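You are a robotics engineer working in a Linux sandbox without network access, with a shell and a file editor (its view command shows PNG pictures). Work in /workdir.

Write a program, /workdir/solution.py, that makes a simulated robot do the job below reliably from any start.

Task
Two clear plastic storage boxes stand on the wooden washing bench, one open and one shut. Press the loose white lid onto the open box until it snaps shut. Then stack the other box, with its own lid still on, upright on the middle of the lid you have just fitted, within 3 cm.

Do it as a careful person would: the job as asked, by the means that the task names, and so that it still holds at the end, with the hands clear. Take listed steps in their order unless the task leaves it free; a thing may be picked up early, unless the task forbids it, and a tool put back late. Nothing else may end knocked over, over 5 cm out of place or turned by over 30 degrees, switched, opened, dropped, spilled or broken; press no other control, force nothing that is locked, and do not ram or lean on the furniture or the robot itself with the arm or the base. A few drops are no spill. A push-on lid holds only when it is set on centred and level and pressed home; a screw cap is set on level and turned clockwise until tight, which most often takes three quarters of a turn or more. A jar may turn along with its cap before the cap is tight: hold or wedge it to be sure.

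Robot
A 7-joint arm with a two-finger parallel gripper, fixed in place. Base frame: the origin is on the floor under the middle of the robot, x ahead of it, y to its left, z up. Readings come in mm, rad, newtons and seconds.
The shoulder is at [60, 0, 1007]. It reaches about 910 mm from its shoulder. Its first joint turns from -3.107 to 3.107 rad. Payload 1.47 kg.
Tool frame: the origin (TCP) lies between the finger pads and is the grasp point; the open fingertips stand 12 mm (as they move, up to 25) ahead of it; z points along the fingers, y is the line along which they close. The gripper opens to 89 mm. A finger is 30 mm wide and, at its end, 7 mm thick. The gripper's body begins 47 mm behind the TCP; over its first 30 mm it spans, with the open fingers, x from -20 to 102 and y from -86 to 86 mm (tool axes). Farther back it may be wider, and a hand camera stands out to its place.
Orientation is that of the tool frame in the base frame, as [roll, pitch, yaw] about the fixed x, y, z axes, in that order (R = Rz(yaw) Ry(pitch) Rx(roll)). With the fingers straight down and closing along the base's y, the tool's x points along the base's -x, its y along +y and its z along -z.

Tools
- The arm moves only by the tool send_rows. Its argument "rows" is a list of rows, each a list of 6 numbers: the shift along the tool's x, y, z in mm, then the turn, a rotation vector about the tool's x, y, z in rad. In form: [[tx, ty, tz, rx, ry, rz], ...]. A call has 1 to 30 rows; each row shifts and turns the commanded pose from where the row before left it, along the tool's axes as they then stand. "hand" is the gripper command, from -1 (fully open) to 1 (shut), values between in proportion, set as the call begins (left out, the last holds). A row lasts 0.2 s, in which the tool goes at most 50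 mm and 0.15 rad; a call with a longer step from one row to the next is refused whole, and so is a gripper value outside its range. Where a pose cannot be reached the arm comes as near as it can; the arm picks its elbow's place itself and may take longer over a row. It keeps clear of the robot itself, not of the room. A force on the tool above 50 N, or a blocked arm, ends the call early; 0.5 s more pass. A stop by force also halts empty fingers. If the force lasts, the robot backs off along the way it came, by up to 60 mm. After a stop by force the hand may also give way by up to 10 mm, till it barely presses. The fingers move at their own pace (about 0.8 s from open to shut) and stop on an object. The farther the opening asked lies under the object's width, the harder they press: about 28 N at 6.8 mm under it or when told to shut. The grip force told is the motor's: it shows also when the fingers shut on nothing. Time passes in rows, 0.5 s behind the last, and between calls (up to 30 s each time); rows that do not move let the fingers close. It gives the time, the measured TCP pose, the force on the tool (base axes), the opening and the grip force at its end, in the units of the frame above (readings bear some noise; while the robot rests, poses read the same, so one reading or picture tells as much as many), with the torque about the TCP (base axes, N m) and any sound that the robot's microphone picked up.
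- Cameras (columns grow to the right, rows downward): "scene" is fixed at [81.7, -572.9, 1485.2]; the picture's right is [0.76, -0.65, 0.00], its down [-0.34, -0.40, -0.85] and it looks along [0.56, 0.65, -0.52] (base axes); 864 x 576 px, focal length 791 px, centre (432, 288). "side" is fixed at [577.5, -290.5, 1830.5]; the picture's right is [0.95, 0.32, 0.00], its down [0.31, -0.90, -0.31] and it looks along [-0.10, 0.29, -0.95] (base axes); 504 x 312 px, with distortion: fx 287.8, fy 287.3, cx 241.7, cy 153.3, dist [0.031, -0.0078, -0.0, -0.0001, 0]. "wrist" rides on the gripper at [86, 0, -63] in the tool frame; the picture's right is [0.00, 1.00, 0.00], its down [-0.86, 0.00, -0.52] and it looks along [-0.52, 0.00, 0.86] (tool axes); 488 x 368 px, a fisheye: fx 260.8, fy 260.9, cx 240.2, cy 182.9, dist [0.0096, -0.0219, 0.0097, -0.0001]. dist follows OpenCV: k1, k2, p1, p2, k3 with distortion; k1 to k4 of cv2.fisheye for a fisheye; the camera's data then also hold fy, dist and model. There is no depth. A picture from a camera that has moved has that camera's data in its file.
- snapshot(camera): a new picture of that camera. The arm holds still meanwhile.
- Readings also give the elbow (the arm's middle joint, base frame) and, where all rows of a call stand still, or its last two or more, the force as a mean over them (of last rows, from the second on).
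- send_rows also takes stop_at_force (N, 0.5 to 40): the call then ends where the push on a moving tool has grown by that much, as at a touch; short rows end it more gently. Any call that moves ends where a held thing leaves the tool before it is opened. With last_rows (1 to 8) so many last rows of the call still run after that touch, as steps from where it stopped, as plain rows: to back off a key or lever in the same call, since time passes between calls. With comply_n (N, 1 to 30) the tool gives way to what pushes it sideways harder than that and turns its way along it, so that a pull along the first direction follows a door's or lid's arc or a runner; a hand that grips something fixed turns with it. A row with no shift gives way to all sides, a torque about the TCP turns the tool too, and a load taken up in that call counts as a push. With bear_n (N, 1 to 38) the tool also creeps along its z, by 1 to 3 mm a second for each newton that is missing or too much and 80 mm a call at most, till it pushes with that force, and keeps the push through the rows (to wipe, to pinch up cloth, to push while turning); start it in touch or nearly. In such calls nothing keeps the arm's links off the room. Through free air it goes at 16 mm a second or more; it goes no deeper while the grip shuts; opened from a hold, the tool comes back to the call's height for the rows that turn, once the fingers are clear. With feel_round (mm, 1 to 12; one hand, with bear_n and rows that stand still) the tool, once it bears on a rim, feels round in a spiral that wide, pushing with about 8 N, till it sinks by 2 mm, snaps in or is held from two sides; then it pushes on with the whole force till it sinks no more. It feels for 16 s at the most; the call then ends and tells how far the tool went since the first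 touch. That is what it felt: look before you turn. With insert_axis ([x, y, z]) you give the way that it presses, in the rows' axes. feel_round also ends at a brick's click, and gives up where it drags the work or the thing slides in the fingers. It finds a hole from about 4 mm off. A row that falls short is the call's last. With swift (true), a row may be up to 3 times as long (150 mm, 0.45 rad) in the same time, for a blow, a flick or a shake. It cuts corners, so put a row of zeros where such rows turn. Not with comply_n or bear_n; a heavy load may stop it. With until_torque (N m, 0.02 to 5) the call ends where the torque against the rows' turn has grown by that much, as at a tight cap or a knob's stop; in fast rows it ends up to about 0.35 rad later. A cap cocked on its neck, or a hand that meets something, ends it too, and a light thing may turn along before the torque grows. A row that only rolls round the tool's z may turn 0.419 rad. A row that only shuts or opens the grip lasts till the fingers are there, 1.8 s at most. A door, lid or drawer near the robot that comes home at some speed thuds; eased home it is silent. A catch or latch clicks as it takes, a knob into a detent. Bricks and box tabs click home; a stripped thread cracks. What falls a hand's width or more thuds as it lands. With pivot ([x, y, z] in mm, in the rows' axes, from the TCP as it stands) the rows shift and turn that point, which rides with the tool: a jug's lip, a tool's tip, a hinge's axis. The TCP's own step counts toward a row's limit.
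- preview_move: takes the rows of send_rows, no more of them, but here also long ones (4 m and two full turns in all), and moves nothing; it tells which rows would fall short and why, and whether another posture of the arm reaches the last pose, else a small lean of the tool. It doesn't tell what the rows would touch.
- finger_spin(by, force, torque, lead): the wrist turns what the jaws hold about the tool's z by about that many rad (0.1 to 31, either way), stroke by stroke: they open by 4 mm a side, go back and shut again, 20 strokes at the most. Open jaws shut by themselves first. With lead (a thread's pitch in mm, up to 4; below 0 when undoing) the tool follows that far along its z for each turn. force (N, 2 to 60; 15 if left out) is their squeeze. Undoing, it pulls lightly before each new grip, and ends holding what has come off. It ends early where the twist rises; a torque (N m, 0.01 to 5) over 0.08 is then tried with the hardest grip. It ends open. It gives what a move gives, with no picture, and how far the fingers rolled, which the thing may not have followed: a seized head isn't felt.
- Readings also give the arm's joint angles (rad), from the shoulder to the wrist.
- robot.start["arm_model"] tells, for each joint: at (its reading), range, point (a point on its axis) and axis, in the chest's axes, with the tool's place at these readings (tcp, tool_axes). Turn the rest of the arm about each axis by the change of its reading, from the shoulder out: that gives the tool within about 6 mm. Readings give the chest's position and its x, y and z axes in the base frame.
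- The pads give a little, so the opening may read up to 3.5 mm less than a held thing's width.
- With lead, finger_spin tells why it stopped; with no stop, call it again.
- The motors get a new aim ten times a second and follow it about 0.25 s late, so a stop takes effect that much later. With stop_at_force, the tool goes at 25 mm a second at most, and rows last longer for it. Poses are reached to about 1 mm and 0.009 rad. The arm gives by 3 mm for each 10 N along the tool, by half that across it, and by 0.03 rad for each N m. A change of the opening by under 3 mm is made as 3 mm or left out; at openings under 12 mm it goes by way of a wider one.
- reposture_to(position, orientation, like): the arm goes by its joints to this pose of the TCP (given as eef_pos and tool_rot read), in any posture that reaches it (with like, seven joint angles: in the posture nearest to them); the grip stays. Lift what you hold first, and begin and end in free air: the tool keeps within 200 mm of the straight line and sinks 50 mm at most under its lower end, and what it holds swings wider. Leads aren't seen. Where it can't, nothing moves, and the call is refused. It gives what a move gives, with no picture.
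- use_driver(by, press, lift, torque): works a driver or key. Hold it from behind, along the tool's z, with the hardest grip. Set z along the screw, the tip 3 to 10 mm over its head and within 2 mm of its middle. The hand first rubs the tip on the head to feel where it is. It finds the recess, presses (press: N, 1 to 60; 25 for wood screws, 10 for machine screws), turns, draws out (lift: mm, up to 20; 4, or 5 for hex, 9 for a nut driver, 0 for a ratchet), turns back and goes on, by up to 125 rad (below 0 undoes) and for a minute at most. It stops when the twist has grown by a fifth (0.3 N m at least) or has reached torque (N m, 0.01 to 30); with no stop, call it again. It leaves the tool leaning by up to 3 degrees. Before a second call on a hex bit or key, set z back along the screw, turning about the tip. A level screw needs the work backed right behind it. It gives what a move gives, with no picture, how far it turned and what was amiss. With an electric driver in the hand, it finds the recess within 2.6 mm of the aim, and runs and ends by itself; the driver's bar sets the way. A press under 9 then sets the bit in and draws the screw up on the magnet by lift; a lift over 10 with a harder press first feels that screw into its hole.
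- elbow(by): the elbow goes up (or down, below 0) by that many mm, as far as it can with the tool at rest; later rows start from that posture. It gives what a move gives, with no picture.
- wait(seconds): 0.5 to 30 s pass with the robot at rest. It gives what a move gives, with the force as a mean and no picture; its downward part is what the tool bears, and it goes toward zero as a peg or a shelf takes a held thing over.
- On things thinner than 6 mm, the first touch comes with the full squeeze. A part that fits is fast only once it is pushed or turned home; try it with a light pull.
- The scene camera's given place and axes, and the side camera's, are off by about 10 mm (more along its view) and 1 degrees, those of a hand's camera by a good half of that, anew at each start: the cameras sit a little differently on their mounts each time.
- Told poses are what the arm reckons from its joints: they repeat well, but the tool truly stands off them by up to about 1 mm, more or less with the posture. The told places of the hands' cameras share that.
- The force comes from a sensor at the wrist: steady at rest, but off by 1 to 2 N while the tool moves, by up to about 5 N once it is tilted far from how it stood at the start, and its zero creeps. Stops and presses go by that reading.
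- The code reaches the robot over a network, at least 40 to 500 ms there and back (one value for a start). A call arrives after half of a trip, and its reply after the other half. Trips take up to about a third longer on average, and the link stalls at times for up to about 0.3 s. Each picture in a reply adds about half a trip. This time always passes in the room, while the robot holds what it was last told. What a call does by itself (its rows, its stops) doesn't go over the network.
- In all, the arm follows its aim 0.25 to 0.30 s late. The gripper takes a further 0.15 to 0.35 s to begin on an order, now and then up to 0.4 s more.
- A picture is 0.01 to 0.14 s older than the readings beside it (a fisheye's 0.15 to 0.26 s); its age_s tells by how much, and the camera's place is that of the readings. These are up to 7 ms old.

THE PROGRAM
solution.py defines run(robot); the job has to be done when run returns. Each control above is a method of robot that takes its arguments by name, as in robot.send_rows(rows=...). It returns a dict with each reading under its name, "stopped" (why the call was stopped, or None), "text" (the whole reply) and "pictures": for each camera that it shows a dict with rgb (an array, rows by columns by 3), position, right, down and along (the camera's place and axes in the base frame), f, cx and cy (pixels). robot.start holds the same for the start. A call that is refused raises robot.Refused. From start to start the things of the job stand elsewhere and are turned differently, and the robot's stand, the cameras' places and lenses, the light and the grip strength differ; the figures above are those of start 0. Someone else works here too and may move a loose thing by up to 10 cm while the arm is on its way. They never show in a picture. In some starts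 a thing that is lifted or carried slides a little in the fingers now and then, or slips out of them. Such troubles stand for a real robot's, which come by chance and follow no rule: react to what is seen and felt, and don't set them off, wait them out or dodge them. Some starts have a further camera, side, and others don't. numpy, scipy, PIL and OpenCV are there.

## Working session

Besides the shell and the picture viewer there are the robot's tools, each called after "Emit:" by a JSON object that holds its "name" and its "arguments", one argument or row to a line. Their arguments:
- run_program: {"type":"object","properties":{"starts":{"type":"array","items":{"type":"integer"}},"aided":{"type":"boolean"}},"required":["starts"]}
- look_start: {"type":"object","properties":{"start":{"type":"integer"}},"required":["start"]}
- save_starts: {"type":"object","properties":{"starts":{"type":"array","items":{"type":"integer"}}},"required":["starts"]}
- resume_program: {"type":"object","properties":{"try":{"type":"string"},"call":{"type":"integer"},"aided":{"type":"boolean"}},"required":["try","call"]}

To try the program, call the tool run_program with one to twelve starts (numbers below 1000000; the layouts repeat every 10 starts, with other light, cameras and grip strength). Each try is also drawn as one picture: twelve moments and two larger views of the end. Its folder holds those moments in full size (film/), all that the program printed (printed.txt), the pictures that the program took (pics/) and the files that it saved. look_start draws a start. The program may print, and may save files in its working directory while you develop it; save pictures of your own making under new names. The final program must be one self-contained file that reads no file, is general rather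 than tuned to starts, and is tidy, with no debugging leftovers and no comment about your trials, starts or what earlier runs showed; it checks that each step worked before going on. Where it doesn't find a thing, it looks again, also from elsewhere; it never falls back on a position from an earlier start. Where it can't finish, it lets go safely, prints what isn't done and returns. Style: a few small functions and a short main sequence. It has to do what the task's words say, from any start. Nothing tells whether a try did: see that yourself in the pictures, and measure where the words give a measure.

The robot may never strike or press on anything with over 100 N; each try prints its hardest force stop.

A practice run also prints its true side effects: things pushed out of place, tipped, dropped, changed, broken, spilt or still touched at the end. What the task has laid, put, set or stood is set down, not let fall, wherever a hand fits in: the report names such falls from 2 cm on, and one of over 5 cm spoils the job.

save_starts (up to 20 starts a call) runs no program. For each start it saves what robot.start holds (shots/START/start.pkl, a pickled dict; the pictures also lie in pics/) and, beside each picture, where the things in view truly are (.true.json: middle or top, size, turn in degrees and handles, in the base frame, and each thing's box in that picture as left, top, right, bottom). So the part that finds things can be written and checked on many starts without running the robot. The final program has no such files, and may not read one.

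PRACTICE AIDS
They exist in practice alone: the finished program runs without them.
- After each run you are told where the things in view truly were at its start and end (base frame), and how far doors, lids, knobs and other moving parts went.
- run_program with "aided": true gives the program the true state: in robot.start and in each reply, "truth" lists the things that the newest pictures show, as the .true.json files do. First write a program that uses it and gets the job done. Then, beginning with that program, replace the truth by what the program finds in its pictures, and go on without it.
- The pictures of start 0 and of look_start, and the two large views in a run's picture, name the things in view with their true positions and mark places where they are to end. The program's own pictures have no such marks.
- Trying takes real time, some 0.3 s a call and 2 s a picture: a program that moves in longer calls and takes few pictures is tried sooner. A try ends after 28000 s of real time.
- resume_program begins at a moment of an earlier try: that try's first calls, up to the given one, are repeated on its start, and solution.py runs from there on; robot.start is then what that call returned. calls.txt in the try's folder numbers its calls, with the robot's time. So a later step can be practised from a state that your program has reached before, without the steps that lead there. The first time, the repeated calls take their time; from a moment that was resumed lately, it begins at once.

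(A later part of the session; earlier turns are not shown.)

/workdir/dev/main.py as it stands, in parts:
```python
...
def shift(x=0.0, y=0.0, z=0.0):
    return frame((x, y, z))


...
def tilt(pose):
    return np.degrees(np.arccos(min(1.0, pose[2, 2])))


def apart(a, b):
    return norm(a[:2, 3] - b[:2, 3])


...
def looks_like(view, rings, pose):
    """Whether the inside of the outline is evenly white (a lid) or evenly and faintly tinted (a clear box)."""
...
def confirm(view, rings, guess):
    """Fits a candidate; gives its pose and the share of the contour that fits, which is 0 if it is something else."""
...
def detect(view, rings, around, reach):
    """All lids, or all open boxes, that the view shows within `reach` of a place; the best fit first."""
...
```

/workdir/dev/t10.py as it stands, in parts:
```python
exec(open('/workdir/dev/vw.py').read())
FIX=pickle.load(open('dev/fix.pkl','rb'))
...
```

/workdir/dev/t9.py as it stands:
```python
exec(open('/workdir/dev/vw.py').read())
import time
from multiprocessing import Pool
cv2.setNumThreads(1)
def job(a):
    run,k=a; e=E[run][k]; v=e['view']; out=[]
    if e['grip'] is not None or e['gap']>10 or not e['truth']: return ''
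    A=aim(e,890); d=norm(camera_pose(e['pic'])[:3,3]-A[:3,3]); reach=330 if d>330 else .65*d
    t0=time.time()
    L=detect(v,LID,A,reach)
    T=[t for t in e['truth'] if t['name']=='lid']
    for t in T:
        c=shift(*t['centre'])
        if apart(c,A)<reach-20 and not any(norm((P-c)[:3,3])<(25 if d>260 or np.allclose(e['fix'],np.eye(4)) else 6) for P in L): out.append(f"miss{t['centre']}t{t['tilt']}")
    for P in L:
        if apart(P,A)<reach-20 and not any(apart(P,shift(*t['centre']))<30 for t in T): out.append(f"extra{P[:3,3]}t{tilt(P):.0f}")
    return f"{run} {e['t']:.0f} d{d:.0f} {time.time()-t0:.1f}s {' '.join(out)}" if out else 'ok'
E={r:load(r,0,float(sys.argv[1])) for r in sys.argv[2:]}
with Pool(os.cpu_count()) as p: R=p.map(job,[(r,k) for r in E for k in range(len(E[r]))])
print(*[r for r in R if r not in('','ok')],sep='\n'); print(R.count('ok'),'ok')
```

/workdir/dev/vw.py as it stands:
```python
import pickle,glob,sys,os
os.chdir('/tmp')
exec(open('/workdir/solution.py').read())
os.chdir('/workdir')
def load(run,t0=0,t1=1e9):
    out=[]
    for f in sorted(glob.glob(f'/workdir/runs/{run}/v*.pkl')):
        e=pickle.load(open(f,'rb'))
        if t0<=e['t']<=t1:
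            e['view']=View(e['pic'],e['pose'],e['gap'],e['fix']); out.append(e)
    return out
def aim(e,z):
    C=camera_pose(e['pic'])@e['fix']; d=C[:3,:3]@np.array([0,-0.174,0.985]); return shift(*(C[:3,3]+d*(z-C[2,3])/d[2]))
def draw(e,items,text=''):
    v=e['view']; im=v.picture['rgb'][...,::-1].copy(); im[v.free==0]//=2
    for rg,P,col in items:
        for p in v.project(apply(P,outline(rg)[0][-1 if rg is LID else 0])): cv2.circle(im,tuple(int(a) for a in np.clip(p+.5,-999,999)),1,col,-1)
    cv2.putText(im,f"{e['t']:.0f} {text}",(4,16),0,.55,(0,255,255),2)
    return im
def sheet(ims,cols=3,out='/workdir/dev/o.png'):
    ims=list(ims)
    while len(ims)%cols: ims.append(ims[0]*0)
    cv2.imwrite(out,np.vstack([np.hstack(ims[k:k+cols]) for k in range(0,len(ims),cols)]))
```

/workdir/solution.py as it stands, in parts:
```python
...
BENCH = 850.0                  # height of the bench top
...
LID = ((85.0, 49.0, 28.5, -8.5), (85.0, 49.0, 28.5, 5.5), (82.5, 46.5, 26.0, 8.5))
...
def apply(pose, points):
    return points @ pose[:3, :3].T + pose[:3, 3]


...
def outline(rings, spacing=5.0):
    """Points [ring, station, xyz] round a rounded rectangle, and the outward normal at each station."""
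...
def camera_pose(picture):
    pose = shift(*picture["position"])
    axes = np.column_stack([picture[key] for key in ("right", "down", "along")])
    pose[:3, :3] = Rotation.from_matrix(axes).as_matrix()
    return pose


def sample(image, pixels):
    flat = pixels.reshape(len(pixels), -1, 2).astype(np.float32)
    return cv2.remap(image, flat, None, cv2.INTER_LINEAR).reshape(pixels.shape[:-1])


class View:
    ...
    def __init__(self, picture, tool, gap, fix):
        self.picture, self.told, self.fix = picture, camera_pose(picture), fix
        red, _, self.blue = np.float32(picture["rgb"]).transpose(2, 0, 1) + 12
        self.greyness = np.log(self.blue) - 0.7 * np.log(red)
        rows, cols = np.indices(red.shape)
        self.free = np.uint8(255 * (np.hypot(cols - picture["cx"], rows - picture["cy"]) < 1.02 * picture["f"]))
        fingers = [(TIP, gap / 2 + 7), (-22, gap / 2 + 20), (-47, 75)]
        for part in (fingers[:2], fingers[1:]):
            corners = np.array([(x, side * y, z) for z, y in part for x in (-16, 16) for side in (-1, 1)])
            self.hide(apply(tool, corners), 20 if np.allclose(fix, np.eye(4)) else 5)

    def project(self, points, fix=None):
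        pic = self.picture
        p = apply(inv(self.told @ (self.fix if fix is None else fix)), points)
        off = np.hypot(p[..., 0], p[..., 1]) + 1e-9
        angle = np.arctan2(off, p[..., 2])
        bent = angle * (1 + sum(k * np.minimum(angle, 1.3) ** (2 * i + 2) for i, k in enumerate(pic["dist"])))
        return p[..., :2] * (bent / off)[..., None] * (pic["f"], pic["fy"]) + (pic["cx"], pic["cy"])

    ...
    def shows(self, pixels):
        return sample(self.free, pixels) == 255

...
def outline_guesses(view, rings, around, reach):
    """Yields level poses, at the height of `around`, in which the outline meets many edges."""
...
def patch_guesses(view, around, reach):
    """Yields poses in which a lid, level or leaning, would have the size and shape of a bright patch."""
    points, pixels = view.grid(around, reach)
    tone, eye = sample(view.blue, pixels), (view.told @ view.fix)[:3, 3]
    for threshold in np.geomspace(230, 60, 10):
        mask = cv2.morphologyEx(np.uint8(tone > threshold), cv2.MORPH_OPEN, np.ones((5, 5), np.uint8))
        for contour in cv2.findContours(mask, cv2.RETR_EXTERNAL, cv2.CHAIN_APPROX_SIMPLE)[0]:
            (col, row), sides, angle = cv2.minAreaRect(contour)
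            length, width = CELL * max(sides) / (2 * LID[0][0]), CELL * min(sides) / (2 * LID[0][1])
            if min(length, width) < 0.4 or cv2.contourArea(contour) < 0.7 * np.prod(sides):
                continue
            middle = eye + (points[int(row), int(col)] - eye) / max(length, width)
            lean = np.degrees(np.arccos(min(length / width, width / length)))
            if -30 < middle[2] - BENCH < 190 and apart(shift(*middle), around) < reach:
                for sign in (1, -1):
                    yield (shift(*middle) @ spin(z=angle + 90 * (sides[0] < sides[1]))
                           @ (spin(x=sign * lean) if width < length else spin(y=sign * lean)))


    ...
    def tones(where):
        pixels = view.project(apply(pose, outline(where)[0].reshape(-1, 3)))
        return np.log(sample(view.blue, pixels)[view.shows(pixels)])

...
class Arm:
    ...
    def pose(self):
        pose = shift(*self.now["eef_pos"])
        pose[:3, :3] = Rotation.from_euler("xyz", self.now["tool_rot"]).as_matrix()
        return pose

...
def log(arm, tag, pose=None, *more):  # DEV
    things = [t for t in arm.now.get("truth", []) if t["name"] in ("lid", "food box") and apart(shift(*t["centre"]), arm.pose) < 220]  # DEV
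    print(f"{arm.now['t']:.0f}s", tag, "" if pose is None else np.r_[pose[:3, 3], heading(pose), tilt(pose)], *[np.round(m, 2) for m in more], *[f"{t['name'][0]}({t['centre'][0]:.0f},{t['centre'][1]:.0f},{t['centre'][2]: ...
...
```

```bash
cd /workdir && sed -n 284,512p solution.py
```

```text
def looks_like(view, rings, pose):
    """Whether the inside of the outline is evenly white (a lid) or evenly and faintly tinted (a clear box)."""
    def tones(where):
        pixels = view.project(apply(pose, outline(where)[0].reshape(-1, 3)))
        return np.log(sample(view.blue, pixels)[view.shows(pixels)])

    inner, outer = tones(((66, 30, 15, 0), (55, 18, 10, 0), (42, 6, 5, 0))), tones(((105, 69, 45, 0),))
    if min(len(inner), len(outer)) < 10:
        return False
    lighter, spread = np.median(inner) - np.percentile(outer, 35), np.subtract(*np.percentile(inner, (85, 15)))
    return spread < 0.5 and (lighter > 0.55) == (rings is LID)


def confirm(view, rings, guess):
    """Fits a guess; gives the pose and the share of the contour that fits, which is 0 if it is something else."""
    if rings is RIM:
        pose, share = fit([view], RIM, guess, UPRIGHT, (8, 5, 3, 2))
    elif looks_like(view, LID, guess):
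        pose, share = fit([view], LID, guess, FREE, (20, 14, 9, 5, 3, 2))
    else:
        return guess, 0
    in_view = view.shows(view.project(apply(pose, outline(rings)[0][0]))).mean()
    return pose, share * (in_view > 0.6 and -10 < pose[2, 3] - BENCH < 170 and looks_like(view, rings, pose))


def detect(view, rings, around, reach):
    """All lids, or all open boxes, that the view shows within `reach` of a place; the nearest first."""
    guesses = list(outline_guesses(view, rings, around, reach))
    if rings is LID:
        guesses = [around, *patch_guesses(view, around, reach), *guesses]
    fits, found = [], []
    for guess in guesses:
        if not any(share > 0.93 and apart(guess, pose) < 60 for pose, share in fits):
            fits.append(confirm(view, rings, guess))
    for pose, share in sorted(fits, key=lambda entry: -entry[1]):
        if share > 0.75 and all(apart(pose, other) > 50 for other in found):
            found.append(pose)
    return sorted(found, key=lambda pose: apart(pose, around))


# ------------------------------------------------------------------ moving

def route(start, goals, step):
    """Tool poses on the straight ways through the goals, rolling the way round that avoids the wrist's stop."""
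    poses = []
    for begin, end in zip([start, *goals], goals):
        turn = roll(end) - roll(begin) + bearing(end) - bearing(begin)
        lean, way = rotvec(inv(begin) @ spin(z=-turn) @ end), end[:3, 3] - begin[:3, 3]
        count = int(max(norm(way) / step, (abs(np.radians(turn)) + norm(lean)) / 0.12)) + 1
        for u in np.arange(1, count + 1) / count:
            poses.append(spin(z=u * turn) @ begin @ frame(turn=u * lean))
            poses[-1][:3, 3] = begin[:3, 3] + u * way
    return poses


class Arm:
    def __init__(self, robot):
        self.robot, self.now, self.sounds = robot, robot.start, ""
        self.mount = inv(self.pose) @ camera_pose(robot.start["pictures"]["wrist"])
        self.fix = np.eye(4)
        self.grip = None         # the tool's pose in the frame of the lid that it holds

    @property
    def pose(self):
        pose = shift(*self.now["eef_pos"])
        pose[:3, :3] = Rotation.from_euler("xyz", self.now["tool_rot"]).as_matrix()
        return pose

    @property
    def held(self):
        return self.pose @ inv(self.grip)

    def send(self, rows, **options):
        """Gives True if all rows ran."""
        self.now = self.robot.send_rows(rows=rows, **options)
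        self.sounds += str(self.now.get("heard", ""))
        if self.grip is not None and self.now["finger_gap"] < 6:
            raise Setback("the load slipped out of the fingers")
        return not self.now["stopped"]

    def follow(self, poses, **options):
        steps = [inv(a) @ b for a, b in zip([self.pose] + poses, poses)]
        rows = [np.r_[step[:3, 3], rotvec(step)].tolist() for step in steps]
        return all(self.send(rows[k:k + 30], **options) for k in range(0, len(rows), 30))

    def move(self, *goals, step=35, slack=6, **options):
        if not self.follow(route(self.pose, goals, step) + [goals[-1]] * 2, **options):
            raise Setback("the arm was stopped on its way: " + self.now["stopped"])
        if norm((self.pose - goals[-1])[:3, 3]) > slack:
            raise Setback("the arm fell short of its goal")

    def touch(self, goal, force=1.0):
        """Creeps towards the goal; gives True if it met something on the way."""
        return not self.follow(route(self.pose, [goal], 1.2), stop_at_force=force)

    def travel(self, goal, **options):
        """Goes to the goal with the empty hand clear above the boxes."""
        rise = max(0, min(goal[2, 3], BENCH + 140) - self.pose[2, 3])
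        self.move(shift(z=rise) @ self.pose, goal, **options)

    def jaws(self, opening):
        self.grip = None
        self.send([[0] * 6], hand=1 - opening / 44.4)

    def look(self):
        picture = self.robot.snapshot(camera="wrist")["pictures"]["wrist"]
        dump(self, picture)  # DEV
        return View(picture, self.pose, self.now["finger_gap"], self.fix)

    def vantage(self, target, distance, turn=0, lean=26):
        """The tool pose from which the camera sees the target clear of the fingers, leaning as far as it needs."""
        spot = apply(self.mount @ self.fix, distance * np.array([0, -0.174, 0.985]))
        tools = [shift(*target[:3, 3]) @ spin(z=bearing(target)) @ spin(y=-angle) @ spin(z=turn) @ DOWN @ shift(*-spot)
                 for angle in range(lean, 60, 3)]
        return next((tool for tool in tools if stretch(tool) < REACH - 10), tools[-1])

    def look_at(self, target, distance, turn=0, lean=26):
        self.travel(self.vantage(target, distance, turn, lean), slack=np.inf, hand=1)
        return self.look()

    def unfold(self):
        """Takes the posture with the elbow up and the wrist in the middle of its range."""
        goal = self.vantage(shift(*LOOKOUTS[0][0], BENCH), 420)
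        try:
            self.now = self.robot.reposture_to(
                position=goal[:3, 3].tolist(), like=[np.radians(bearing(goal)), 0, 0, 1.7, 0, 1.2, 0],
                orientation=Rotation.from_matrix(goal[:3, :3]).as_euler("xyz").tolist())
        except self.robot.Refused:
            self.move(self.pose @ spin(z=-90 * np.sign(self.now["joint angles"][6])))


# ------------------------------------------------------------------ finding

def sweep(arm, rings):
    """Yields what is seen of a kind of thing from one lookout after another."""
    for row in LOOKOUTS:
        places = [shift(x, y, BOX_TOP if rings is RIM else BENCH + 40) for x, y in row]
        for place in sorted(places, key=lambda place: abs(bearing(place) - bearing(arm.pose))):
            yield from detect(arm.look_at(place, 380), rings, place, 330)


def inspect(arm, rings, guess, wanted):
    """Looks closely at a thing that should be near the guess; gives its pose, or None, and the last view."""
    misses = 0
    for distance, turn in ((210, 0), (330, 30), (210, 0), (260, -40), (210, 0), (260, 50)):
        view = arm.look_at(guess, distance, turn)
        found = next(filter(wanted, detect(view, rings, guess, 0.65 * distance)), None)
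        if found is None:
            misses += 1
        elif distance < 300 and norm((found - guess)[:3, 3]) < 45:
            return found, view
        else:
            guess, misses = found, 0
        if misses == 2:
            break
    return None, view


def locate(arm, rings, guess, wanted):
    """Finds a lid or open box whose pose is `wanted`: near the guess, if there is one, or anywhere on the bench."""
    pose, view = (None, None) if guess is None else inspect(arm, rings, guess, wanted)
    sightings = filter(wanted, sweep(arm, rings))
    while pose is None:
        guess = next(sightings, None)
        if guess is None:
            raise Setback("the open box was not found" if rings is RIM else "a lid was not found")
        pose, view = inspect(arm, rings, guess, wanted)
    return pose, view


def other_than(*things):
    return lambda pose: all(norm((pose - thing)[:3, 3]) > 40 for thing in things)


def calibrate(arm):
    """Finds the shut box and, from four views of its lid, the wrist camera's true pose; gives that lid's pose."""
    shut, _ = locate(arm, LID, None, lambda pose: pose[2, 3] > (LOOSE + SHUT) / 2)
    views, found = [], []
    for distance, turn, lean in ((300, 0, 21), (190, -70, 18), (190, 0, 42), (190, 70, 18)):
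        view = arm.look_at(shut, distance, turn, lean)
        for pose in detect(view, LID, shut, 50)[:1]:
            views.append(view)
            found.append(edges(view, LID, pose @ spin(z=180 * (pose[:3, 0] @ shut[:3, 0] < 0)), 2))
    if len(views) < 4:
        raise Setback("the shut box was not seen from all sides")
    for blur in (10, 2, 0.5):
        shut, fix, share = solve(views, found, level(shut, SHUT), FLAT + MOUNT, blur)
    note("CAL", fix[:3, 3], np.degrees(rotvec(fix)), round(share, 2))  # DEV
    if share < 0.85:
        raise Setback("the views of the shut box do not agree")
    arm.fix = fix
    return shut


# ------------------------------------------------------------------ handling

def rim_grip(side):
    """The tool's pose, in a lid's frame, when it pinches the middle of one long rim."""
    return shift(0, 42.5 * side, RECESS + TIP) @ DOWN


def strain(tool):
    """How awkward a tool pose is for the arm."""
    return 10 * max(0, stretch(tool) - REACH + 30) + 30 * max(0, abs(roll(tool)) - 135)


def can_take(lid):
    return min(stretch(lid @ shift(z=45) @ rim_grip(side)) for side in (-1, 1)) < REACH


def can_stack_on(thing, spare=0):
    return stretch(level(thing, SHUT + STOREY + 12) @ rim_grip(0)) < REACH - spare


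def choose_grip(lid, goal, others):
    """Which way round to take the lid and to set it down, and by which rim. Gives lid, goal and side."""
    def cost(choice):
        lid, goal, side = choice
        take, put = lid @ rim_grip(side), goal @ rim_grip(side)
        cramped = take[2, 3] < BOX_TOP + TIP and room(lid @ shift(y=25 * side), others) < min(5, room(lid, others))
        return (strain(take @ shift(z=-45)) + strain(put) + 0.5 * stretch(put) - 4 * take[2, 3] + 300 * cramped
                + 0.6 * abs(roll(put) - roll(take)))

    return min(((lid @ spin(z=a), goal @ spin(z=b), side) for a in (0, 180) for b in (0, 180) for side in (-1, 1)),
               key=cost)
```

```bash
cd /workdir && python3 - <<'E'
s=open('solution.py').read()
s=s.replace('''        red, _, self.blue = np.float32(picture["rgb"]).transpose(2, 0, 1) + 12
        self.greyness = np.log(self.blue) - 0.7 * np.log(red)
        rows, cols = np.indices(red.shape)
''','''        self.red, _, self.blue = np.float32(picture["rgb"]).transpose(2, 0, 1) + 12
        self.greyness = np.log(self.blue) - 0.7 * np.log(self.red)
        rows, cols = np.indices(self.red.shape)
''')
s=s.replace('''        return np.log(sample(view.blue, pixels)[view.shows(pixels)])

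    inner, outer = tones(((66, 30, 15, 0), (55, 18, 10, 0), (42, 6, 5, 0))), tones(((105, 69, 45, 0),))
    if min(len(inner), len(outer)) < 10:
        return False
    lighter, spread = np.median(inner) - np.percentile(outer, 35), np.subtract(*np.percentile(inner, (85, 15)))
    return spread < 0.5 and (lighter > 0.55) == (rings is LID)
''','''        return [np.log(sample(colour, pixels)[view.shows(pixels)]) for colour in (view.blue, view.red)]

    inner, _ = tones(((66, 30, 15, 0), (55, 18, 10, 0), (42, 6, 5, 0)))
    blue, red = tones(((105, 69, 45, 0),))
    if min(len(inner), len(blue)) < 10:
        return False
    wood = np.median(blue[red - blue >= np.median(red - blue)])
    return np.ptp(np.percentile(inner, (15, 85))) < 0.5 and (np.median(inner) - wood > 0.6) == (rings is LID)
''')
open('solution.py','w').write(s)
E
OMP_NUM_THREADS=1 timeout 560 python3 dev/t9.py 260 012_start1 012_start2 012_start4 012_start5
```

```text
012_start1 126 d298 0.6s miss[630.0, 156.0, 909.0]t0
012_start2 176 d375 0.6s miss[607.0, 315.0, 893.0]t50
012_start4 6 d380 1.4s miss[506.0, -270.0, 909.0]t0
012_start4 13 d381 0.9s extra[818.5  68.9 946.3]t48
012_start4 53 d379 1.3s miss[506.0, -270.0, 909.0]t0
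012_start4 60 d380 0.8s extra[815.9  76.8 957. ]t48
012_start4 110 d383 1.1s extra[821.3  68.7 946.2]t48
012_start4 175 d385 0.6s extra[821.8  70.3 948. ]t48
012_start5 121 d287 1.0s miss[563.0, 320.0, 909.0]t0
130 ok
```

```bash
cd /workdir && cat > dev/t11.py <<'E'
exec(open('/workdir/dev/vw.py').read())
ims=[]
for run,t in [('012_start4',6),('012_start4',53),('012_start2',176),('012_start4',13)]:
    e=load(run,t-.6,t+.6)[0]; v=e['view']
    A=aim(e,890)
    L=detect(v,LID,A,330)
    print(run,t,[np.r_[P[:3,3],tilt(P)] for P in L])
    for g in [*patch_guesses(v,A,330),*outline_guesses(v,LID,A,330)]:
        T=[x for x in e['truth'] if x['name']=='lid' and apart(shift(*x['centre']),g)<50]
        if T:
            p,s=confirm(v,LID,g); print('  ',g[:3,3],round(tilt(g)),p[:3,3],round(s,2),looks_like(v,LID,g))
    ims.append(draw(e,[(LID,P,(0,0,255)) for P in L]))
sheet(ims,2)
E
OMP_NUM_THREADS=1 python3 dev/t11.py | cut -c1-150 | head -70
```

```text
012_start4 6 [array([604.6, -22.2, 869.4,   0.7])]
   [598.8 -23.  870.7] 30 [604.6 -22.2 869.4] 1.0 True
   [598.8 -23.  870.7] 30 [604.6 -22.2 869.4] 1.0 True
   [ 461.7 -275.4  847.8] 28 [ 494.9 -269.7  883.7] 0.0 True
   [ 461.7 -275.4  847.8] 28 [ 502.3 -265.1  911.6] 0.0 True
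   [606.2 -27.8 878.5] 19 [604.6 -22.2 869.4] 1.0 True
   [606.2 -27.8 878.5] 19 [604.6 -22.2 869.4] 1.0 True
   [ 509.5 -269.   925.2] 26 [ 525.5 -250.8  970.9] 0.0 True
   [ 509.5 -269.   925.2] 26 [ 502.3 -265.   911.8] 0.0 True
   [603.1 -27.8 878.5] 12 [604.6 -22.2 869.4] 1.0 True
   [603.1 -27.8 878.5] 12 [604.6 -22.2 869.4] 1.0 True
   [ 509.5 -269.   925.2] 26 [ 525.5 -250.8  970.9] 0.0 True
   [ 509.5 -269.   925.2] 26 [ 502.3 -265.   911.8] 0.0 True
   [603.7 -30.2 882.4] 11 [604.6 -22.2 869.4] 1.0 True
   [603.7 -30.2 882.4] 11 [604.6 -22.2 869.4] 1.0 True
   [ 511.  -271.7  934.5] 27 [ 527.9 -249.5  976.6] 0.0 True
   [ 511.  -271.7  934.5] 27 [ 501.4 -266.1  908.8] 0.0 True
   [617.7 -62.2 957.9] 34 [604.6 -22.2 869.4] 1.0 True
   [617.7 -62.2 957.9] 34 [604.6 -22.2 869.4] 1.0 True
   [ 511.  -269.1  934.5] 25 [ 527.6 -249.7  975.8] 0.0 True
   [ 511.  -269.1  934.5] 25 [ 502.2 -265.1  911.4] 0.0 True
   [607.8 -34.9 890. ] 0 [604.6 -22.2 869.4] 0.99 True
   [ 499.8 -274.9  890. ] 0 [ 502.3 -265.1  911.7] 0.0 True
   [ 523.8 -307.9  890. ] 0 [ 523.8 -307.9  890. ] 0 False
012_start4 53 [array([604.8, -22.1, 869.3,   0.6])]
   [593.6 -17.2 863.8] 44 [604.8 -22.1 869.3] 1.0 True
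   [593.6 -17.2 863.8] 44 [604.8 -22.1 869.3] 1.0 True
   [604.3 -21.9 871.3] 15 [604.8 -22.1 869.3] 1.0 True
   [604.3 -21.9 871.3] 15 [604.8 -22.1 869.3] 1.0 True
   [ 508.6 -270.6  925.1] 30 [ 523.8 -252.   965.5] 0.0 True
   [ 508.6 -270.6  925.1] 30 [ 501.4 -267.3  906. ] 0.0 True
   [605.4 -26.4 878.5] 12 [604.8 -22.1 869.3] 1.0 True
   [605.4 -26.4 878.5] 12 [604.8 -22.1 869.3] 1.0 True
   [ 508.6 -270.6  925.1] 26 [ 524.1 -251.8  966.3] 0.0 True
   [ 508.6 -270.6  925.1] 26 [ 502.5 -265.3  910.4] 0.0 True
   [606.4 -30.7 885.5] 16 [604.8 -22.1 869.3] 1.0 True
   [606.4 -30.7 885.5] 16 [604.8 -22.1 869.3] 1.0 True
   [ 508.6 -270.6  925.1] 26 [ 524.1 -251.8  966.3] 0.0 True
   [ 508.6 -270.6  925.1] 26 [ 502.5 -265.3  910.4] 0.0 True
   [606.4 -30.7 885.5] 8 [604.8 -22.1 869.3] 1.0 True
   [606.4 -30.7 885.5] 8 [604.8 -22.1 869.3] 1.0 True
   [ 505.9 -270.6  925.1] 24 [ 525.3 -251.2  969.1] 0.0 True
   [ 505.9 -270.6  925.1] 24 [ 503.1 -264.7  912.2] 0.0 True
   [ 516.7 -270.6  943.2] 26 [ 525.8 -251.   970.2] 0.0 True
   [ 516.7 -270.6  943.2] 26 [ 503.1 -264.7  912.1] 0.0 True
   [607.  -33.6 890. ] 0 [604.8 -22.1 869.3] 1.0 True
   [ 499.  -273.6  890. ] 0 [ 502.5 -265.2  910.5] 0.0 True
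   [ 526.  -303.6  890. ] 0 [ 526.  -303.6  890. ] 0 False
012_start2 176 []
   [605.7 311.1 890. ] 0 [606.2 304.9 865.3] 0.0 True
012_start4 13 [array([818.5,  68.9, 946.3,  47.8]), array([608.5, -32.2, 871.3,   6.8])]
   [605.7 -33.3 869.5] 10 [608.5 -32.2 871.3] 0.95 True
   [605.7 -33.3 869.5] 10 [608.5 -32.2 871.3] 0.95 True
   [605.7 -33.3 869.5] 10 [608.5 -32.2 871.3] 0.95 True
   [605.7 -33.3 869.5] 10 [608.5 -32.2 871.3] 0.95 True
   [607.  -26.1 878.5] 12 [608.5 -32.3 871.3] 0.95 True
   [607.  -26.1 878.5] 12 [608.5 -32.3 871.3] 0.95 True
   [611.9 -12.  892.2] 13 [608.5 -32.2 871.3] 0.95 True
   [611.9 -12.  892.2] 13 [608.5 -32.3 871.3] 0.95 True
   [611.6 -13.8 890. ] 0 [608.5 -32.2 871.3] 0.95 True
```

View /workdir/dev/o.png

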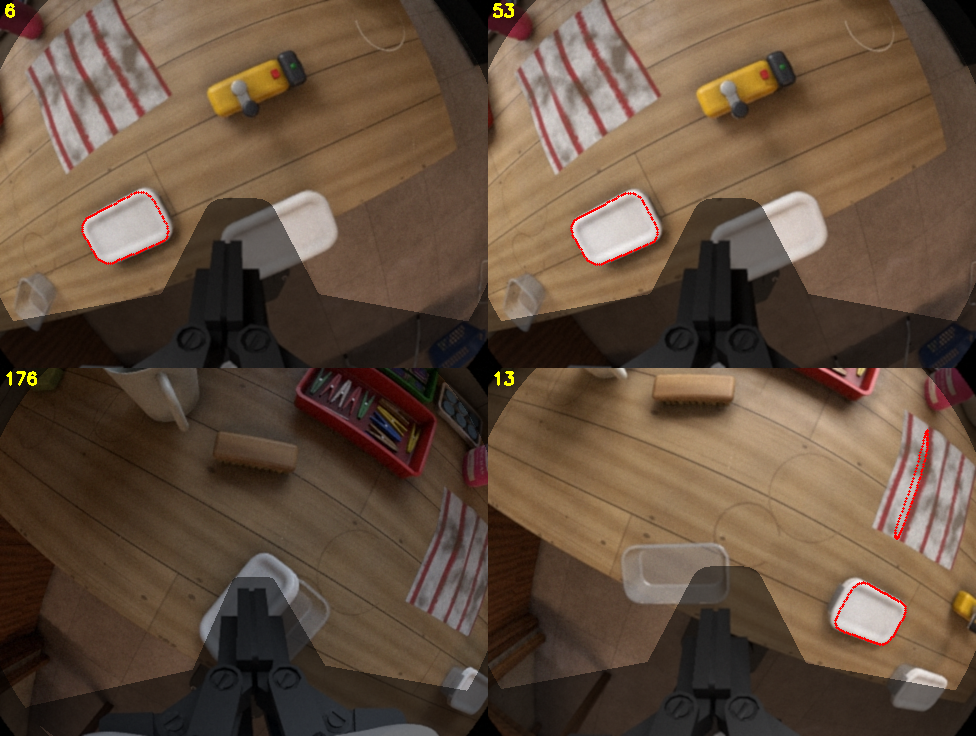

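```bash
cd /workdir && python3 - <<'E'
s=open('solution.py').read()
s=s.replace('''    in_view = view.shows(view.project(apply(pose, outline(rings)[0][0]))).mean()
    return pose, share * (in_view > 0.6 and -10 < pose[2, 3] - BENCH < 170 and looks_like(view, rings, pose))
''','''    eye = apply(inv(pose), view.eye)
    in_view = eye[2] > 0.3 * norm(eye) and view.shows(view.project(apply(pose, outline(rings)[0][0]))).mean() > 0.6
    return pose, share * (in_view and -10 < pose[2, 3] - BENCH < 170 and looks_like(view, rings, pose))
''')
s=s.replace('''        self.picture, self.told, self.fix = picture, camera_pose(picture), fix
''','''        self.picture, self.told, self.fix = picture, camera_pose(picture), fix
        self.eye = (self.told @ fix)[:3, 3]
''')
s=s.replace('''    tone, eye = sample(view.blue, pixels), (view.told @ view.fix)[:3, 3]
''','''    tone = sample(view.blue, pixels)
''')
s=s.replace("middle = eye + (points[int(row), int(col)] - eye) / max(length, width)","middle = view.eye + (points[int(row), int(col)] - view.eye) / max(length, width)")
open('solution.py','w').write(s)
E
python3 -c "
import os;os.chdir('/tmp');exec(open('/workdir/solution.py').read())"
```

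```text
(no output)
```

Emit:
{"name": "run_program", "arguments": {
  "starts": [7,3],
  "aided": true
}}

```text
start 7: the program ran to its end; ended at 270 s after 146 calls; force stops 0; side effects: food box was pushed out of place; picture: runs/015_start7/film.png
truly, at the start (base frame, mm): food box middle [822.0, 156.0, 880.0], turned -101.0 degrees; food box middle [650.0, -270.0, 880.0], turned -90.0 degrees; lid middle [610.0, -30.0, 863.0], turned -90.0 degrees; lid middle [650.0, -270.0, 909.0], turned -90.0 degrees
truly, at the end (base frame, mm): food box middle [662.0, 215.0, 880.0], turned -101.0 degrees; food box middle [650.0, -270.0, 880.0], turned -90.0 degrees; lid middle [733.0, 199.0, 890.0], turned -102.0 degrees
truly, parts that move: torch crank turns from 0 (shut) to 360 (open) degrees: 0 at the start, 0 to 0 on the way, 0 at the end; torch switch slides from 0 (shut) to 8 (open) mm: 0 at the start, 0 to 0 on the way, 0 at the end; soap flaker crank turns from 0 (shut) to 360 (open) degrees: 0 at the start, 0 to 0 on the way, 0 at the end; grater drum turns from 0 (shut) to 360 (open) degrees: 0 at the start, 0 to 0 on the way, 0 at the end; peg jaw turns from 0 (shut) to 20 (open) degrees: -0 at the start, -0 to -0 on the way, -0 at the end; peg jaw turns from 0 (shut) to 20 (open) degrees: -0 at the start, -0 to -0 on the way, -0 at the end; stain spray trigger turns from 0 (shut) to 18 (open) degrees: -0 at the start, -0 to -0 on the way, -0 at the end; peg jaw turns from 0 (shut) to 20 (open) degrees: -0 at the start, -0 to -0 on the way, -0 at the end
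close_box: something stood out of reach and was drawn nearer
close_box: the load slipped out of the fingers
close_box: there is no free place within reach
close_box: there is no free place within reach
close_box: there is no free place within reach
close_box: there is no free place within reach
close_box: there is no free place within reach
close_box: there is no free place within reach
close_box: there is no free place within reach
close_box: there is no free place within reach
close_box: there is no free place within reach
close_box: there is no free place within reach
close_box: there is no free place within reach
close_box: there is no free place within reach
close_box: there is no free place within reach
close_box: there is no free place within reach
close_box: there is no free place within reach
close_box: there is no free place within reach
close_box: there is no free place within reach
close_box: there is no free place within reach
close_box: there is no free place within reach
close_box: there is no free place within reach
close_box: there is no free place within reach
close_box: there is no free place within reach
close_box: there is no free place within reach
Not done: the lid is not snapped on, and the boxes are not stacked.

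start 3: the program ran to its end; ended at 755 s after 336 calls; force stops 0; side effects: none; picture: runs/015_start3/film.png
truly, at the start (base frame, mm): food box middle [591.0, 379.0, 880.0], turned 33.0 degrees; food box middle [611.0, -220.0, 880.0], turned -90.0 degrees; lid middle [560.0, 20.0, 863.0], turned -90.0 degrees
truly, at the end (base frame, mm): food box middle [609.0, 399.0, 880.0], turned 32.0 degrees; food box middle [611.0, -220.0, 880.0], turned -90.0 degrees; lid middle [609.0, 399.0, 909.0], turned -148.0 degrees; scrubbing brush middle [770.0, 470.0, 869.0], turned -70.0 degrees
truly, parts that move: torch crank turns from 0 (shut) to 360 (open) degrees: 0 at the start, 0 to 0 on the way, 0 at the end; torch switch slides from 0 (shut) to 8 (open) mm: 0 at the start, 0 to 0 on the way, 0 at the end; soap flaker crank turns from 0 (shut) to 360 (open) degrees: 0 at the start, 0 to 0 on the way, 0 at the end; grater drum turns from 0 (shut) to 360 (open) degrees: 0 at the start, 0 to 0 on the way, 0 at the end; peg jaw turns from 0 (shut) to 20 (open) degrees: -0 at the start, -0 to -0 on the way, -0 at the end; peg jaw turns from 0 (shut) to 20 (open) degrees: -0 at the start, -0 to -0 on the way, -0 at the end; stain spray trigger turns from 0 (shut) to 18 (open) degrees: -0 at the start, -0 to -0 on the way, -0 at the end; peg jaw turns from 0 (shut) to 20 (open) degrees: -0 at the start, -0 to -0 on the way, -0 at the end
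close_box: the load slipped out of the fingers
close_box: the arm fell short of its goal
close_box: the arm fell short of its goal
close_box: the arm fell short of its goal
close_box: the arm fell short of its goal
close_box: the arm fell short of its goal
close_box: the arm fell short of its goal
close_box: the arm fell short of its goal
close_box: the arm fell short of its goal
close_box: the arm fell short of its goal
close_box: the arm fell short of its goal
close_box: the arm fell short of its goal
close_box: the arm fell short of its goal
close_box: the arm fell short of its goal
close_box: the arm fell short of its goal
close_box: the arm fell short of its goal
close_box: the arm fell short of its goal
close_box: the arm fell short of its goal
close_box: the arm fell short of its goal
close_box: the arm fell short of its goal
close_box: the arm fell short of its goal
close_box: the arm fell short of its goal
close_box: the arm fell short of its goal
close_box: the arm fell short of its goal
close_box: the arm fell short of its goal
Not done: the lid is not snapped on, and the boxes are not stacked.
```

```bash
cd /workdir; head -30 runs/015_start7/log.txt; echo ------; head -30 runs/015_start3/log.txt; head -70 runs/015_start3/calls.txt | tail -35 | cut -c1-220
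```

```text
CAL [-6.9  7.1 -0.2] [-0.2  0.3  0.3] 0.98
35s found lid [611.1 -29.8 863.7  89.8   3.3] l(610,-30,863 y-90 t3)
54s found box [822.8 156.5 911.2  79.3   0. ] f(822,156,880 y-101 t0)
57s draw [823.  157.3 911.4  79.1   0. ] 0.97 [-159.8   58.1] f(822,156,880 y-101 t0) l(610,-30,863 y-90 t3)
DRAW 8.8 [ 0.5  0.6 -3.7]
77s *** close_box: something stood out of reach and was drawn nearer  f(662,215,880 y-101 t0) l(610,-30,863 y-90 t3)
83s found lid [611.1 -29.3 863.5  89.8   3.3] l(610,-30,863 y-90 t3)
86s found box [662.6 216.3 911.4  79.1   0. ] f(662,215,880 y-101 t0) l(610,-30,863 y-90 t3)
91s pick [610.8 -29.1 863.3  89.8   3.4] 0.94 l(610,-30,863 y-90 t3)
GRIP -0.7 12.0 23.0
103s *** close_box: the load slipped out of the fingers  f(662,215,880 y-101 t0) l(733,199,891 y-103 t44)
118s found lid [733.7 200.3 890.3  77.6  44. ] f(662,215,880 y-101 t0) l(733,199,890 y-102 t44)
118s *** close_box: there is no free place within reach  f(662,215,880 y-101 t0) l(733,199,890 y-102 t44)
124s found lid [737.7 199.3 886.1  77.7  49.3] f(662,215,880 y-101 t0) l(733,199,890 y-102 t44)
124s *** close_box: there is no free place within reach  f(662,215,880 y-101 t0) l(733,199,890 y-102 t44)
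131s found lid [733.3 200.1 890.1  77.6  44.2] f(662,215,880 y-101 t0) l(733,199,890 y-102 t44)
131s *** close_box: there is no free place within reach  f(662,215,880 y-101 t0) l(733,199,890 y-102 t44)
137s found lid [739.7 198.7 883.2  77.7  51.2] f(662,215,880 y-101 t0) l(733,199,890 y-102 t44)
137s *** close_box: there is no free place within reach  f(662,215,880 y-101 t0) l(733,199,890 y-102 t44)
144s found lid [733.7 200.  890.1  77.5  44.1] f(662,215,880 y-101 t0) l(733,199,890 y-102 t44)
144s *** close_box: there is no free place within reach  f(662,215,880 y-101 t0) l(733,199,890 y-102 t44)
151s found lid [733.6 199.9 890.   77.7  44.2] f(662,215,880 y-101 t0) l(733,199,890 y-102 t44)
151s *** close_box: there is no free place within reach  f(662,215,880 y-101 t0) l(733,199,890 y-102 t44)
157s found lid [737.4 199.  885.3  78.   49.1] f(662,215,880 y-101 t0) l(733,199,890 y-102 t44)
157s *** close_box: there is no free place within reach  f(662,215,880 y-101 t0) l(733,199,890 y-102 t44)
164s found lid [737.4 199.1 885.6  77.7  49.1] f(662,215,880 y-101 t0) l(733,199,890 y-102 t44)
164s *** close_box: there is no free place within reach  f(662,215,880 y-101 t0) l(733,199,890 y-102 t44)
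171s found lid [736.6 199.3 886.2  77.8  48.1] f(662,215,880 y-101 t0) l(733,199,890 y-102 t44)
171s *** close_box: there is no free place within reach  f(662,215,880 y-101 t0) l(733,199,890 y-102 t44)
178s found lid [739.2 198.7 883.9  77.7  51.1] f(662,215,880 y-101 t0) l(733,199,890 y-102 t44)
------
CAL [-6.3 -0.3 -2.7] [-0.3 -0.2 -0.4] 0.96
37s found lid [561.5  19.6 863.9  90.5   3.5] l(560,20,863 y-90 t3)
48s found box [591.9 379.2 911.3  33.4   0. ] f(591,379,880 y33 t0)
53s pick [561.4  19.7 864.1  90.5   3.3] 0.84 l(560,20,863 y-90 t3)
GRIP 0.5 12.0 27.8
62s *** close_box: the load slipped out of the fingers  l(566,58,863 y-90 t3)
76s found lid [567.3  58.5 864.2  90.7   3.3] l(566,58,863 y-90 t3)
80s found box [592.2 379.2 911.3  33.4   0. ] f(591,379,880 y33 t0)
85s pick [567.3  58.1 864.1  90.7   3.6] 0.83 l(566,58,863 y-90 t3)
GRIP 0.9 12.0 27.3
100s peek [592.2 378.5 910.9  33.3   0. ] 0.92 [-0.4 -0.6] -0.08 f(591,379,880 y33 t0) l(578,398,940 y-146 t1)
107s hooked  f(589,384,881 y33 t0) l(590,384,916 y-147 t4)
113s found lid [591.3 385.3 910.6  33.5   0.6] f(590,384,880 y33 t0) l(589,384,911 y-147 t0)
PRESS -0.5 15 24 snap
127s *** close_box: the arm fell short of its goal  f(591,385,880 y33 t0) l(591,385,909 y-147 t0)
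133s found lid [592.1 385.8 909.3  33.5   0.7] f(591,385,880 y33 t0) l(591,385,909 y-147 t0)
PRESS -1.5 15 24 31 38 38 
155s *** close_box: the arm fell short of its goal  f(592,386,880 y33 t0) l(592,386,909 y-147 t0)
160s found lid [593.5 386.3 909.3  33.5   0.9] f(592,386,880 y33 t0) l(592,386,909 y-147 t0)
PRESS -1.6 15 24 31 38 38 
182s *** close_box: the arm fell short of its goal  f(593,387,880 y33 t0) l(593,387,909 y-147 t0)
187s found lid [594.4 387.1 909.   33.4   0.8] f(593,387,880 y33 t0) l(593,387,909 y-147 t0)
PRESS -1.6 15 24 31 38 38 
209s *** close_box: the arm fell short of its goal  f(594,387,880 y33 t0) l(594,387,909 y-147 t0)
214s found lid [595.8 387.9 909.   33.4   0.9] f(594,387,880 y33 t0) l(594,387,909 y-147 t0)
PRESS -1.7 15 24 31 38 38 
236s *** close_box: the arm fell short of its goal  f(595,388,880 y33 t0) l(595,388,909 y-147 t0)
241s found lid [596.3 388.3 909.5  33.4   0.9] f(595,388,880 y33 t0) l(595,388,909 y-147 t0)
PRESS -1.6 15 24 31 38 38 
263s *** close_box: the arm fell short of its goal  f(595,388,880 y33 t0) l(595,388,909 y-147 t0)
36 76.5 s send_rows
37 76.8 s snapshot
38 80.3 s send_rows
39 80.5 s snapshot
40 85.4 s send_rows
41 85.6 s snapshot
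42 88.4 s send_rows
43 91.4 s send_rows
44 92.7 s send_rows
45 99.5 s send_rows
46 99.8 s snapshot
47 101.7 s send_rows
48 107.3 s send_rows
49 108.7 s send_rows
50 110.5 s send_rows
51 112.8 s send_rows
52 113.1 s snapshot
53 115.7 s send_rows
54 120.7 s send_rows
55 123.1 s send_rows
56 125.4 s send_rows
57 127.4 s send_rows
58 129.0 s send_rows
59 130.5 s send_rows
60 133.1 s send_rows
61 133.3 s snapshot
62 136.0 s send_rows
63 141.1 s send_rows
64 143.4 s send_rows
65 145.8 s send_rows
66 148.2 s send_rows
67 150.6 s send_rows
68 152.9 s send_rows
69 154.9 s send_rows
70 156.5 s send_rows
```

View /workdir/runs/015_start7/film.png

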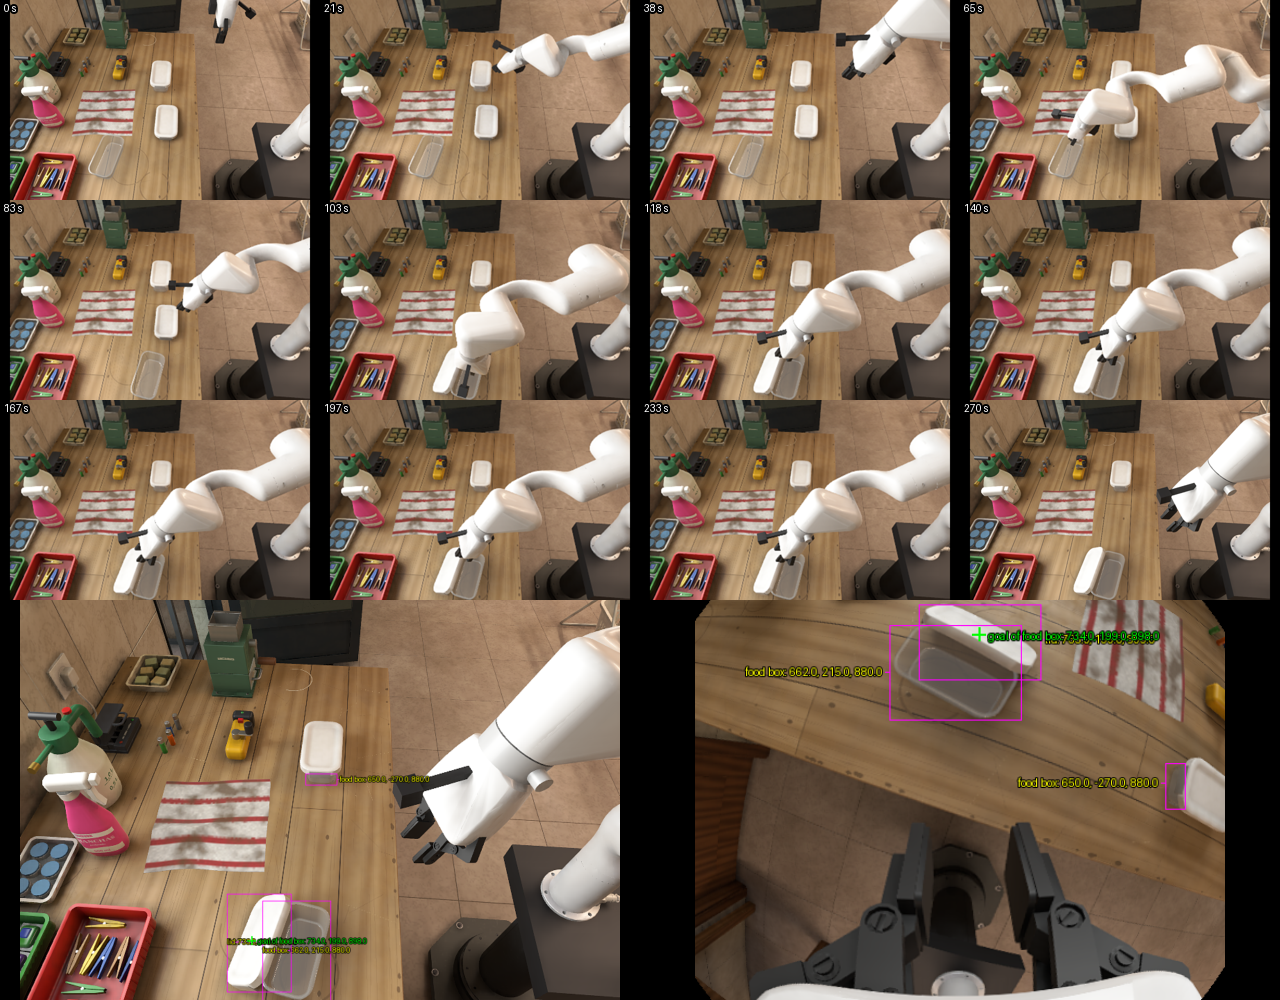

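```bash
cd /workdir && cat dev/expB.py | head -80; for r in 013_start0 013_start2 013_start6 014_start0 014_start2; do echo "== $r"; cat runs/$r/log.txt 2>/dev/null | cut -c1-190 | head -30; head -c 1800 runs/$r/printed.txt; done
```

```text
def T(arm, name, near):
    t = min((t for t in arm.now["truth"] if t["name"] == name), key=lambda t: apart(shift(*t["centre"]), near))
    return shift(*t["centre"]) @ spin(z=t["yaw"]), t["tilt"]

def run(robot):
    arm = Arm(robot)
    arm.unfold()
    arm.look_at(shift(620, -50, BENCH), 420)
    arm.send([[0]*6]); robot.snapshot(camera="scene"); arm.send([[0]*6])
    lid, _ = T(arm, "lid", shift(580, 0, 0))
    V = {"slow": (rim_grip(1), 0, 6), "light": (rim_grip(1), 9, 25),
         "end": (shift(-78.5, 0, RECESS + TIP) @ spin(z=-90) @ DOWN, 0, 25),
         "tilt": (shift(0, 42.5, RECESS) @ spin(x=-20) @ shift(z=TIP) @ DOWN, 0, 25),
         "corner": (shift(-56.5, 20.5, 0) @ spin(z=45) @ shift(0, 21.5, RECESS + TIP) @ spin(z=180) @ DOWN, 0, 25)}
    for name, (grip, opening, step) in V.items():
        out = []
        for k in range(6):
            lid, tl = T(arm, "lid", lid)
            lid = level(lid, 863.3); lid = lid @ spin(z=180 * (lid[1, 0] < 0)) @ spin(y=-3.3)
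            g = lid @ grip
            arm.move(shift(z=30) @ g, hand=1 - (AJAR if name != "corner" else 26) / 44.4); arm.touch(shift(z=10) @ g); arm.touch(shift(z=-4) @ g); arm.jaws(opening)
            gap, gf = arm.now["finger_gap"], arm.now["grip_force"]
            arm.grip = grip; t0 = arm.now["t"]
            home = level(shift(590, -30) @ spin(z=90), 863) @ spin(y=-3.3) @ arm.grip
            w = 50 if step > 10 else 12
            try:
                arm.move(shift(z=15) @ arm.pose, shift(0, -w, 15) @ home, shift(0, w, 15) @ home, shift(0, -w, 15) @ home, shift(0, w, 15) @ home, shift(0, 0, 15) @ home, step=step)
                l, tl = T(arm, "lid", lid)
                out.append(f"ok{arm.now['t']-t0:.1f}:{(l[:3,3]-arm.held[:3,3]).round().astype(int).tolist()}t{tl}".replace(" ", ""))
                arm.touch(shift(z=-3) @ home)
            except Setback:
                out.append(f"LOST{arm.now['t']-t0:.1f}")
            arm.jaws(AJAR); arm.move(shift(z=30) @ arm.pose)
        print(name, gap, gf, *out)
== 013_start0
Traceback (most recent call last):
  File "solution.py", line 764, in run
    arm.move(shift(z=70) @ g, hand=0.3); arm.move(g); arm.jaws(0)
                                         ~~~~~~~~^^^
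  File "solution.py", line 348, in move
    raise Setback("the arm was stopped on its way: " + self.now["stopped"])
<run_path>.Setback: the arm was stopped on its way: stopped in row 5: the force on the tool passed its limit at 64 N (the readings are from after the stop); the commanded pose is now the measured one
== 013_start2
BOX [0,-1,0]t7g7 [0,0,1]t6g7 [0,0,1]t6g7 [0,0,1]t6g7 [0,0,1]t6g7 [0,-1,1]t6g7 [0,-1,1]t6g7 [0,-1,0]t6g7 [0,0,1]t6g7 [0,-1,8]t6g7 [1,0,8]t6g7 [0,0,8]t6g7
LID 0.1 LOST1.4 ok5.4:[0,1,0]t3 LOST1.6 LOST2.2 LOST2.4 LOST3.2 LOST3.6
== 013_start6
BOX [3,80,-1]t7g7 [3,80,2]t7g7 [3,80,2]t7g7 [3,80,2]t7g7 [4,80,3]t7g7 [3,81,3]t7g7 [3,80,2]t7g7 [4,81,2]t7g7 [4,80,2]t7g7 [4,81,2]t7g7 [4,81,2]t7g7 [3,81,2]t7g7
LID 0.2 LOST3.4 ok5.5:[0,1,1]t3 LOST5.0 ok5.8:[1,-1,0]t3 LOST4.9 ok5.9:[1,0,-1]t4 ok5.5:[1,0,1]t3
== 014_start0
slow 12.0 27.3 ok6.1:[0,-1,-1]t3 LOST1.7 ok5.9:[0,1,-1]t3 ok5.9:[0,0,-1]t4 ok5.7:[0,1,0]t4 ok5.7:[1,1,-1]t4
light 12.0 16.3 LOST3.3 ok5.7:[0,0,-2]t5 ok5.5:[0,-1,-14]t3 LOST1.5 LOST2.9 LOST3.2
end 12.0 27.7 ok5.7:[-1,0,-4]t1 LOST1.7 ok5.3:[-1,1,-1]t3 LOST3.0 LOST3.7 LOST2.0
tilt 13.6 27.9 LOST1.6 ok5.2:[-1,-1,7]t9 LOST1.5 ok5.3:[-1,-1,9]t11 ok5.3:[-1,-1,5]t5 LOST5.2
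corner 0.0 22.7 ok4.9:[-5,-5,-7]t1 LOST1.7 ok4.4:[-6,-4,-1]t4 LOST2.6 LOST1.0 LOST0.8
== 014_start2
slow 12.1 25.1 LOST1.6 LOST2.1 ok5.7:[0,1,0]t3 ok5.7:[0,1,0]t4 ok5.7:[1,0,0]t3 ok5.6:[0,1,-1]t3
light 12.1 18.8 LOST1.4 LOST2.8 LOST4.7 ok5.7:[0,-1,0]t3 ok5.5:[1,0,0]t3 ok5.2:[0,0,-1]t3
end 12.1 25.1 LOST4.6 LOST1.9 LOST5.4 ok5.5:[0,1,0]t3 LOST1.7 LOST2.5
tilt 13.3 25.0 LOST1.4 ok5.4:[0,1,6]t6 LOST2.8 LOST5.1 LOST2.0 ok5.5:[-1,-1,6]t7
corner 0.0 20.5 LOST4.7 ok4.6:[-5,-5,-1]t3 LOST4.6 LOST4.8 LOST4.7 LOST4.7
```

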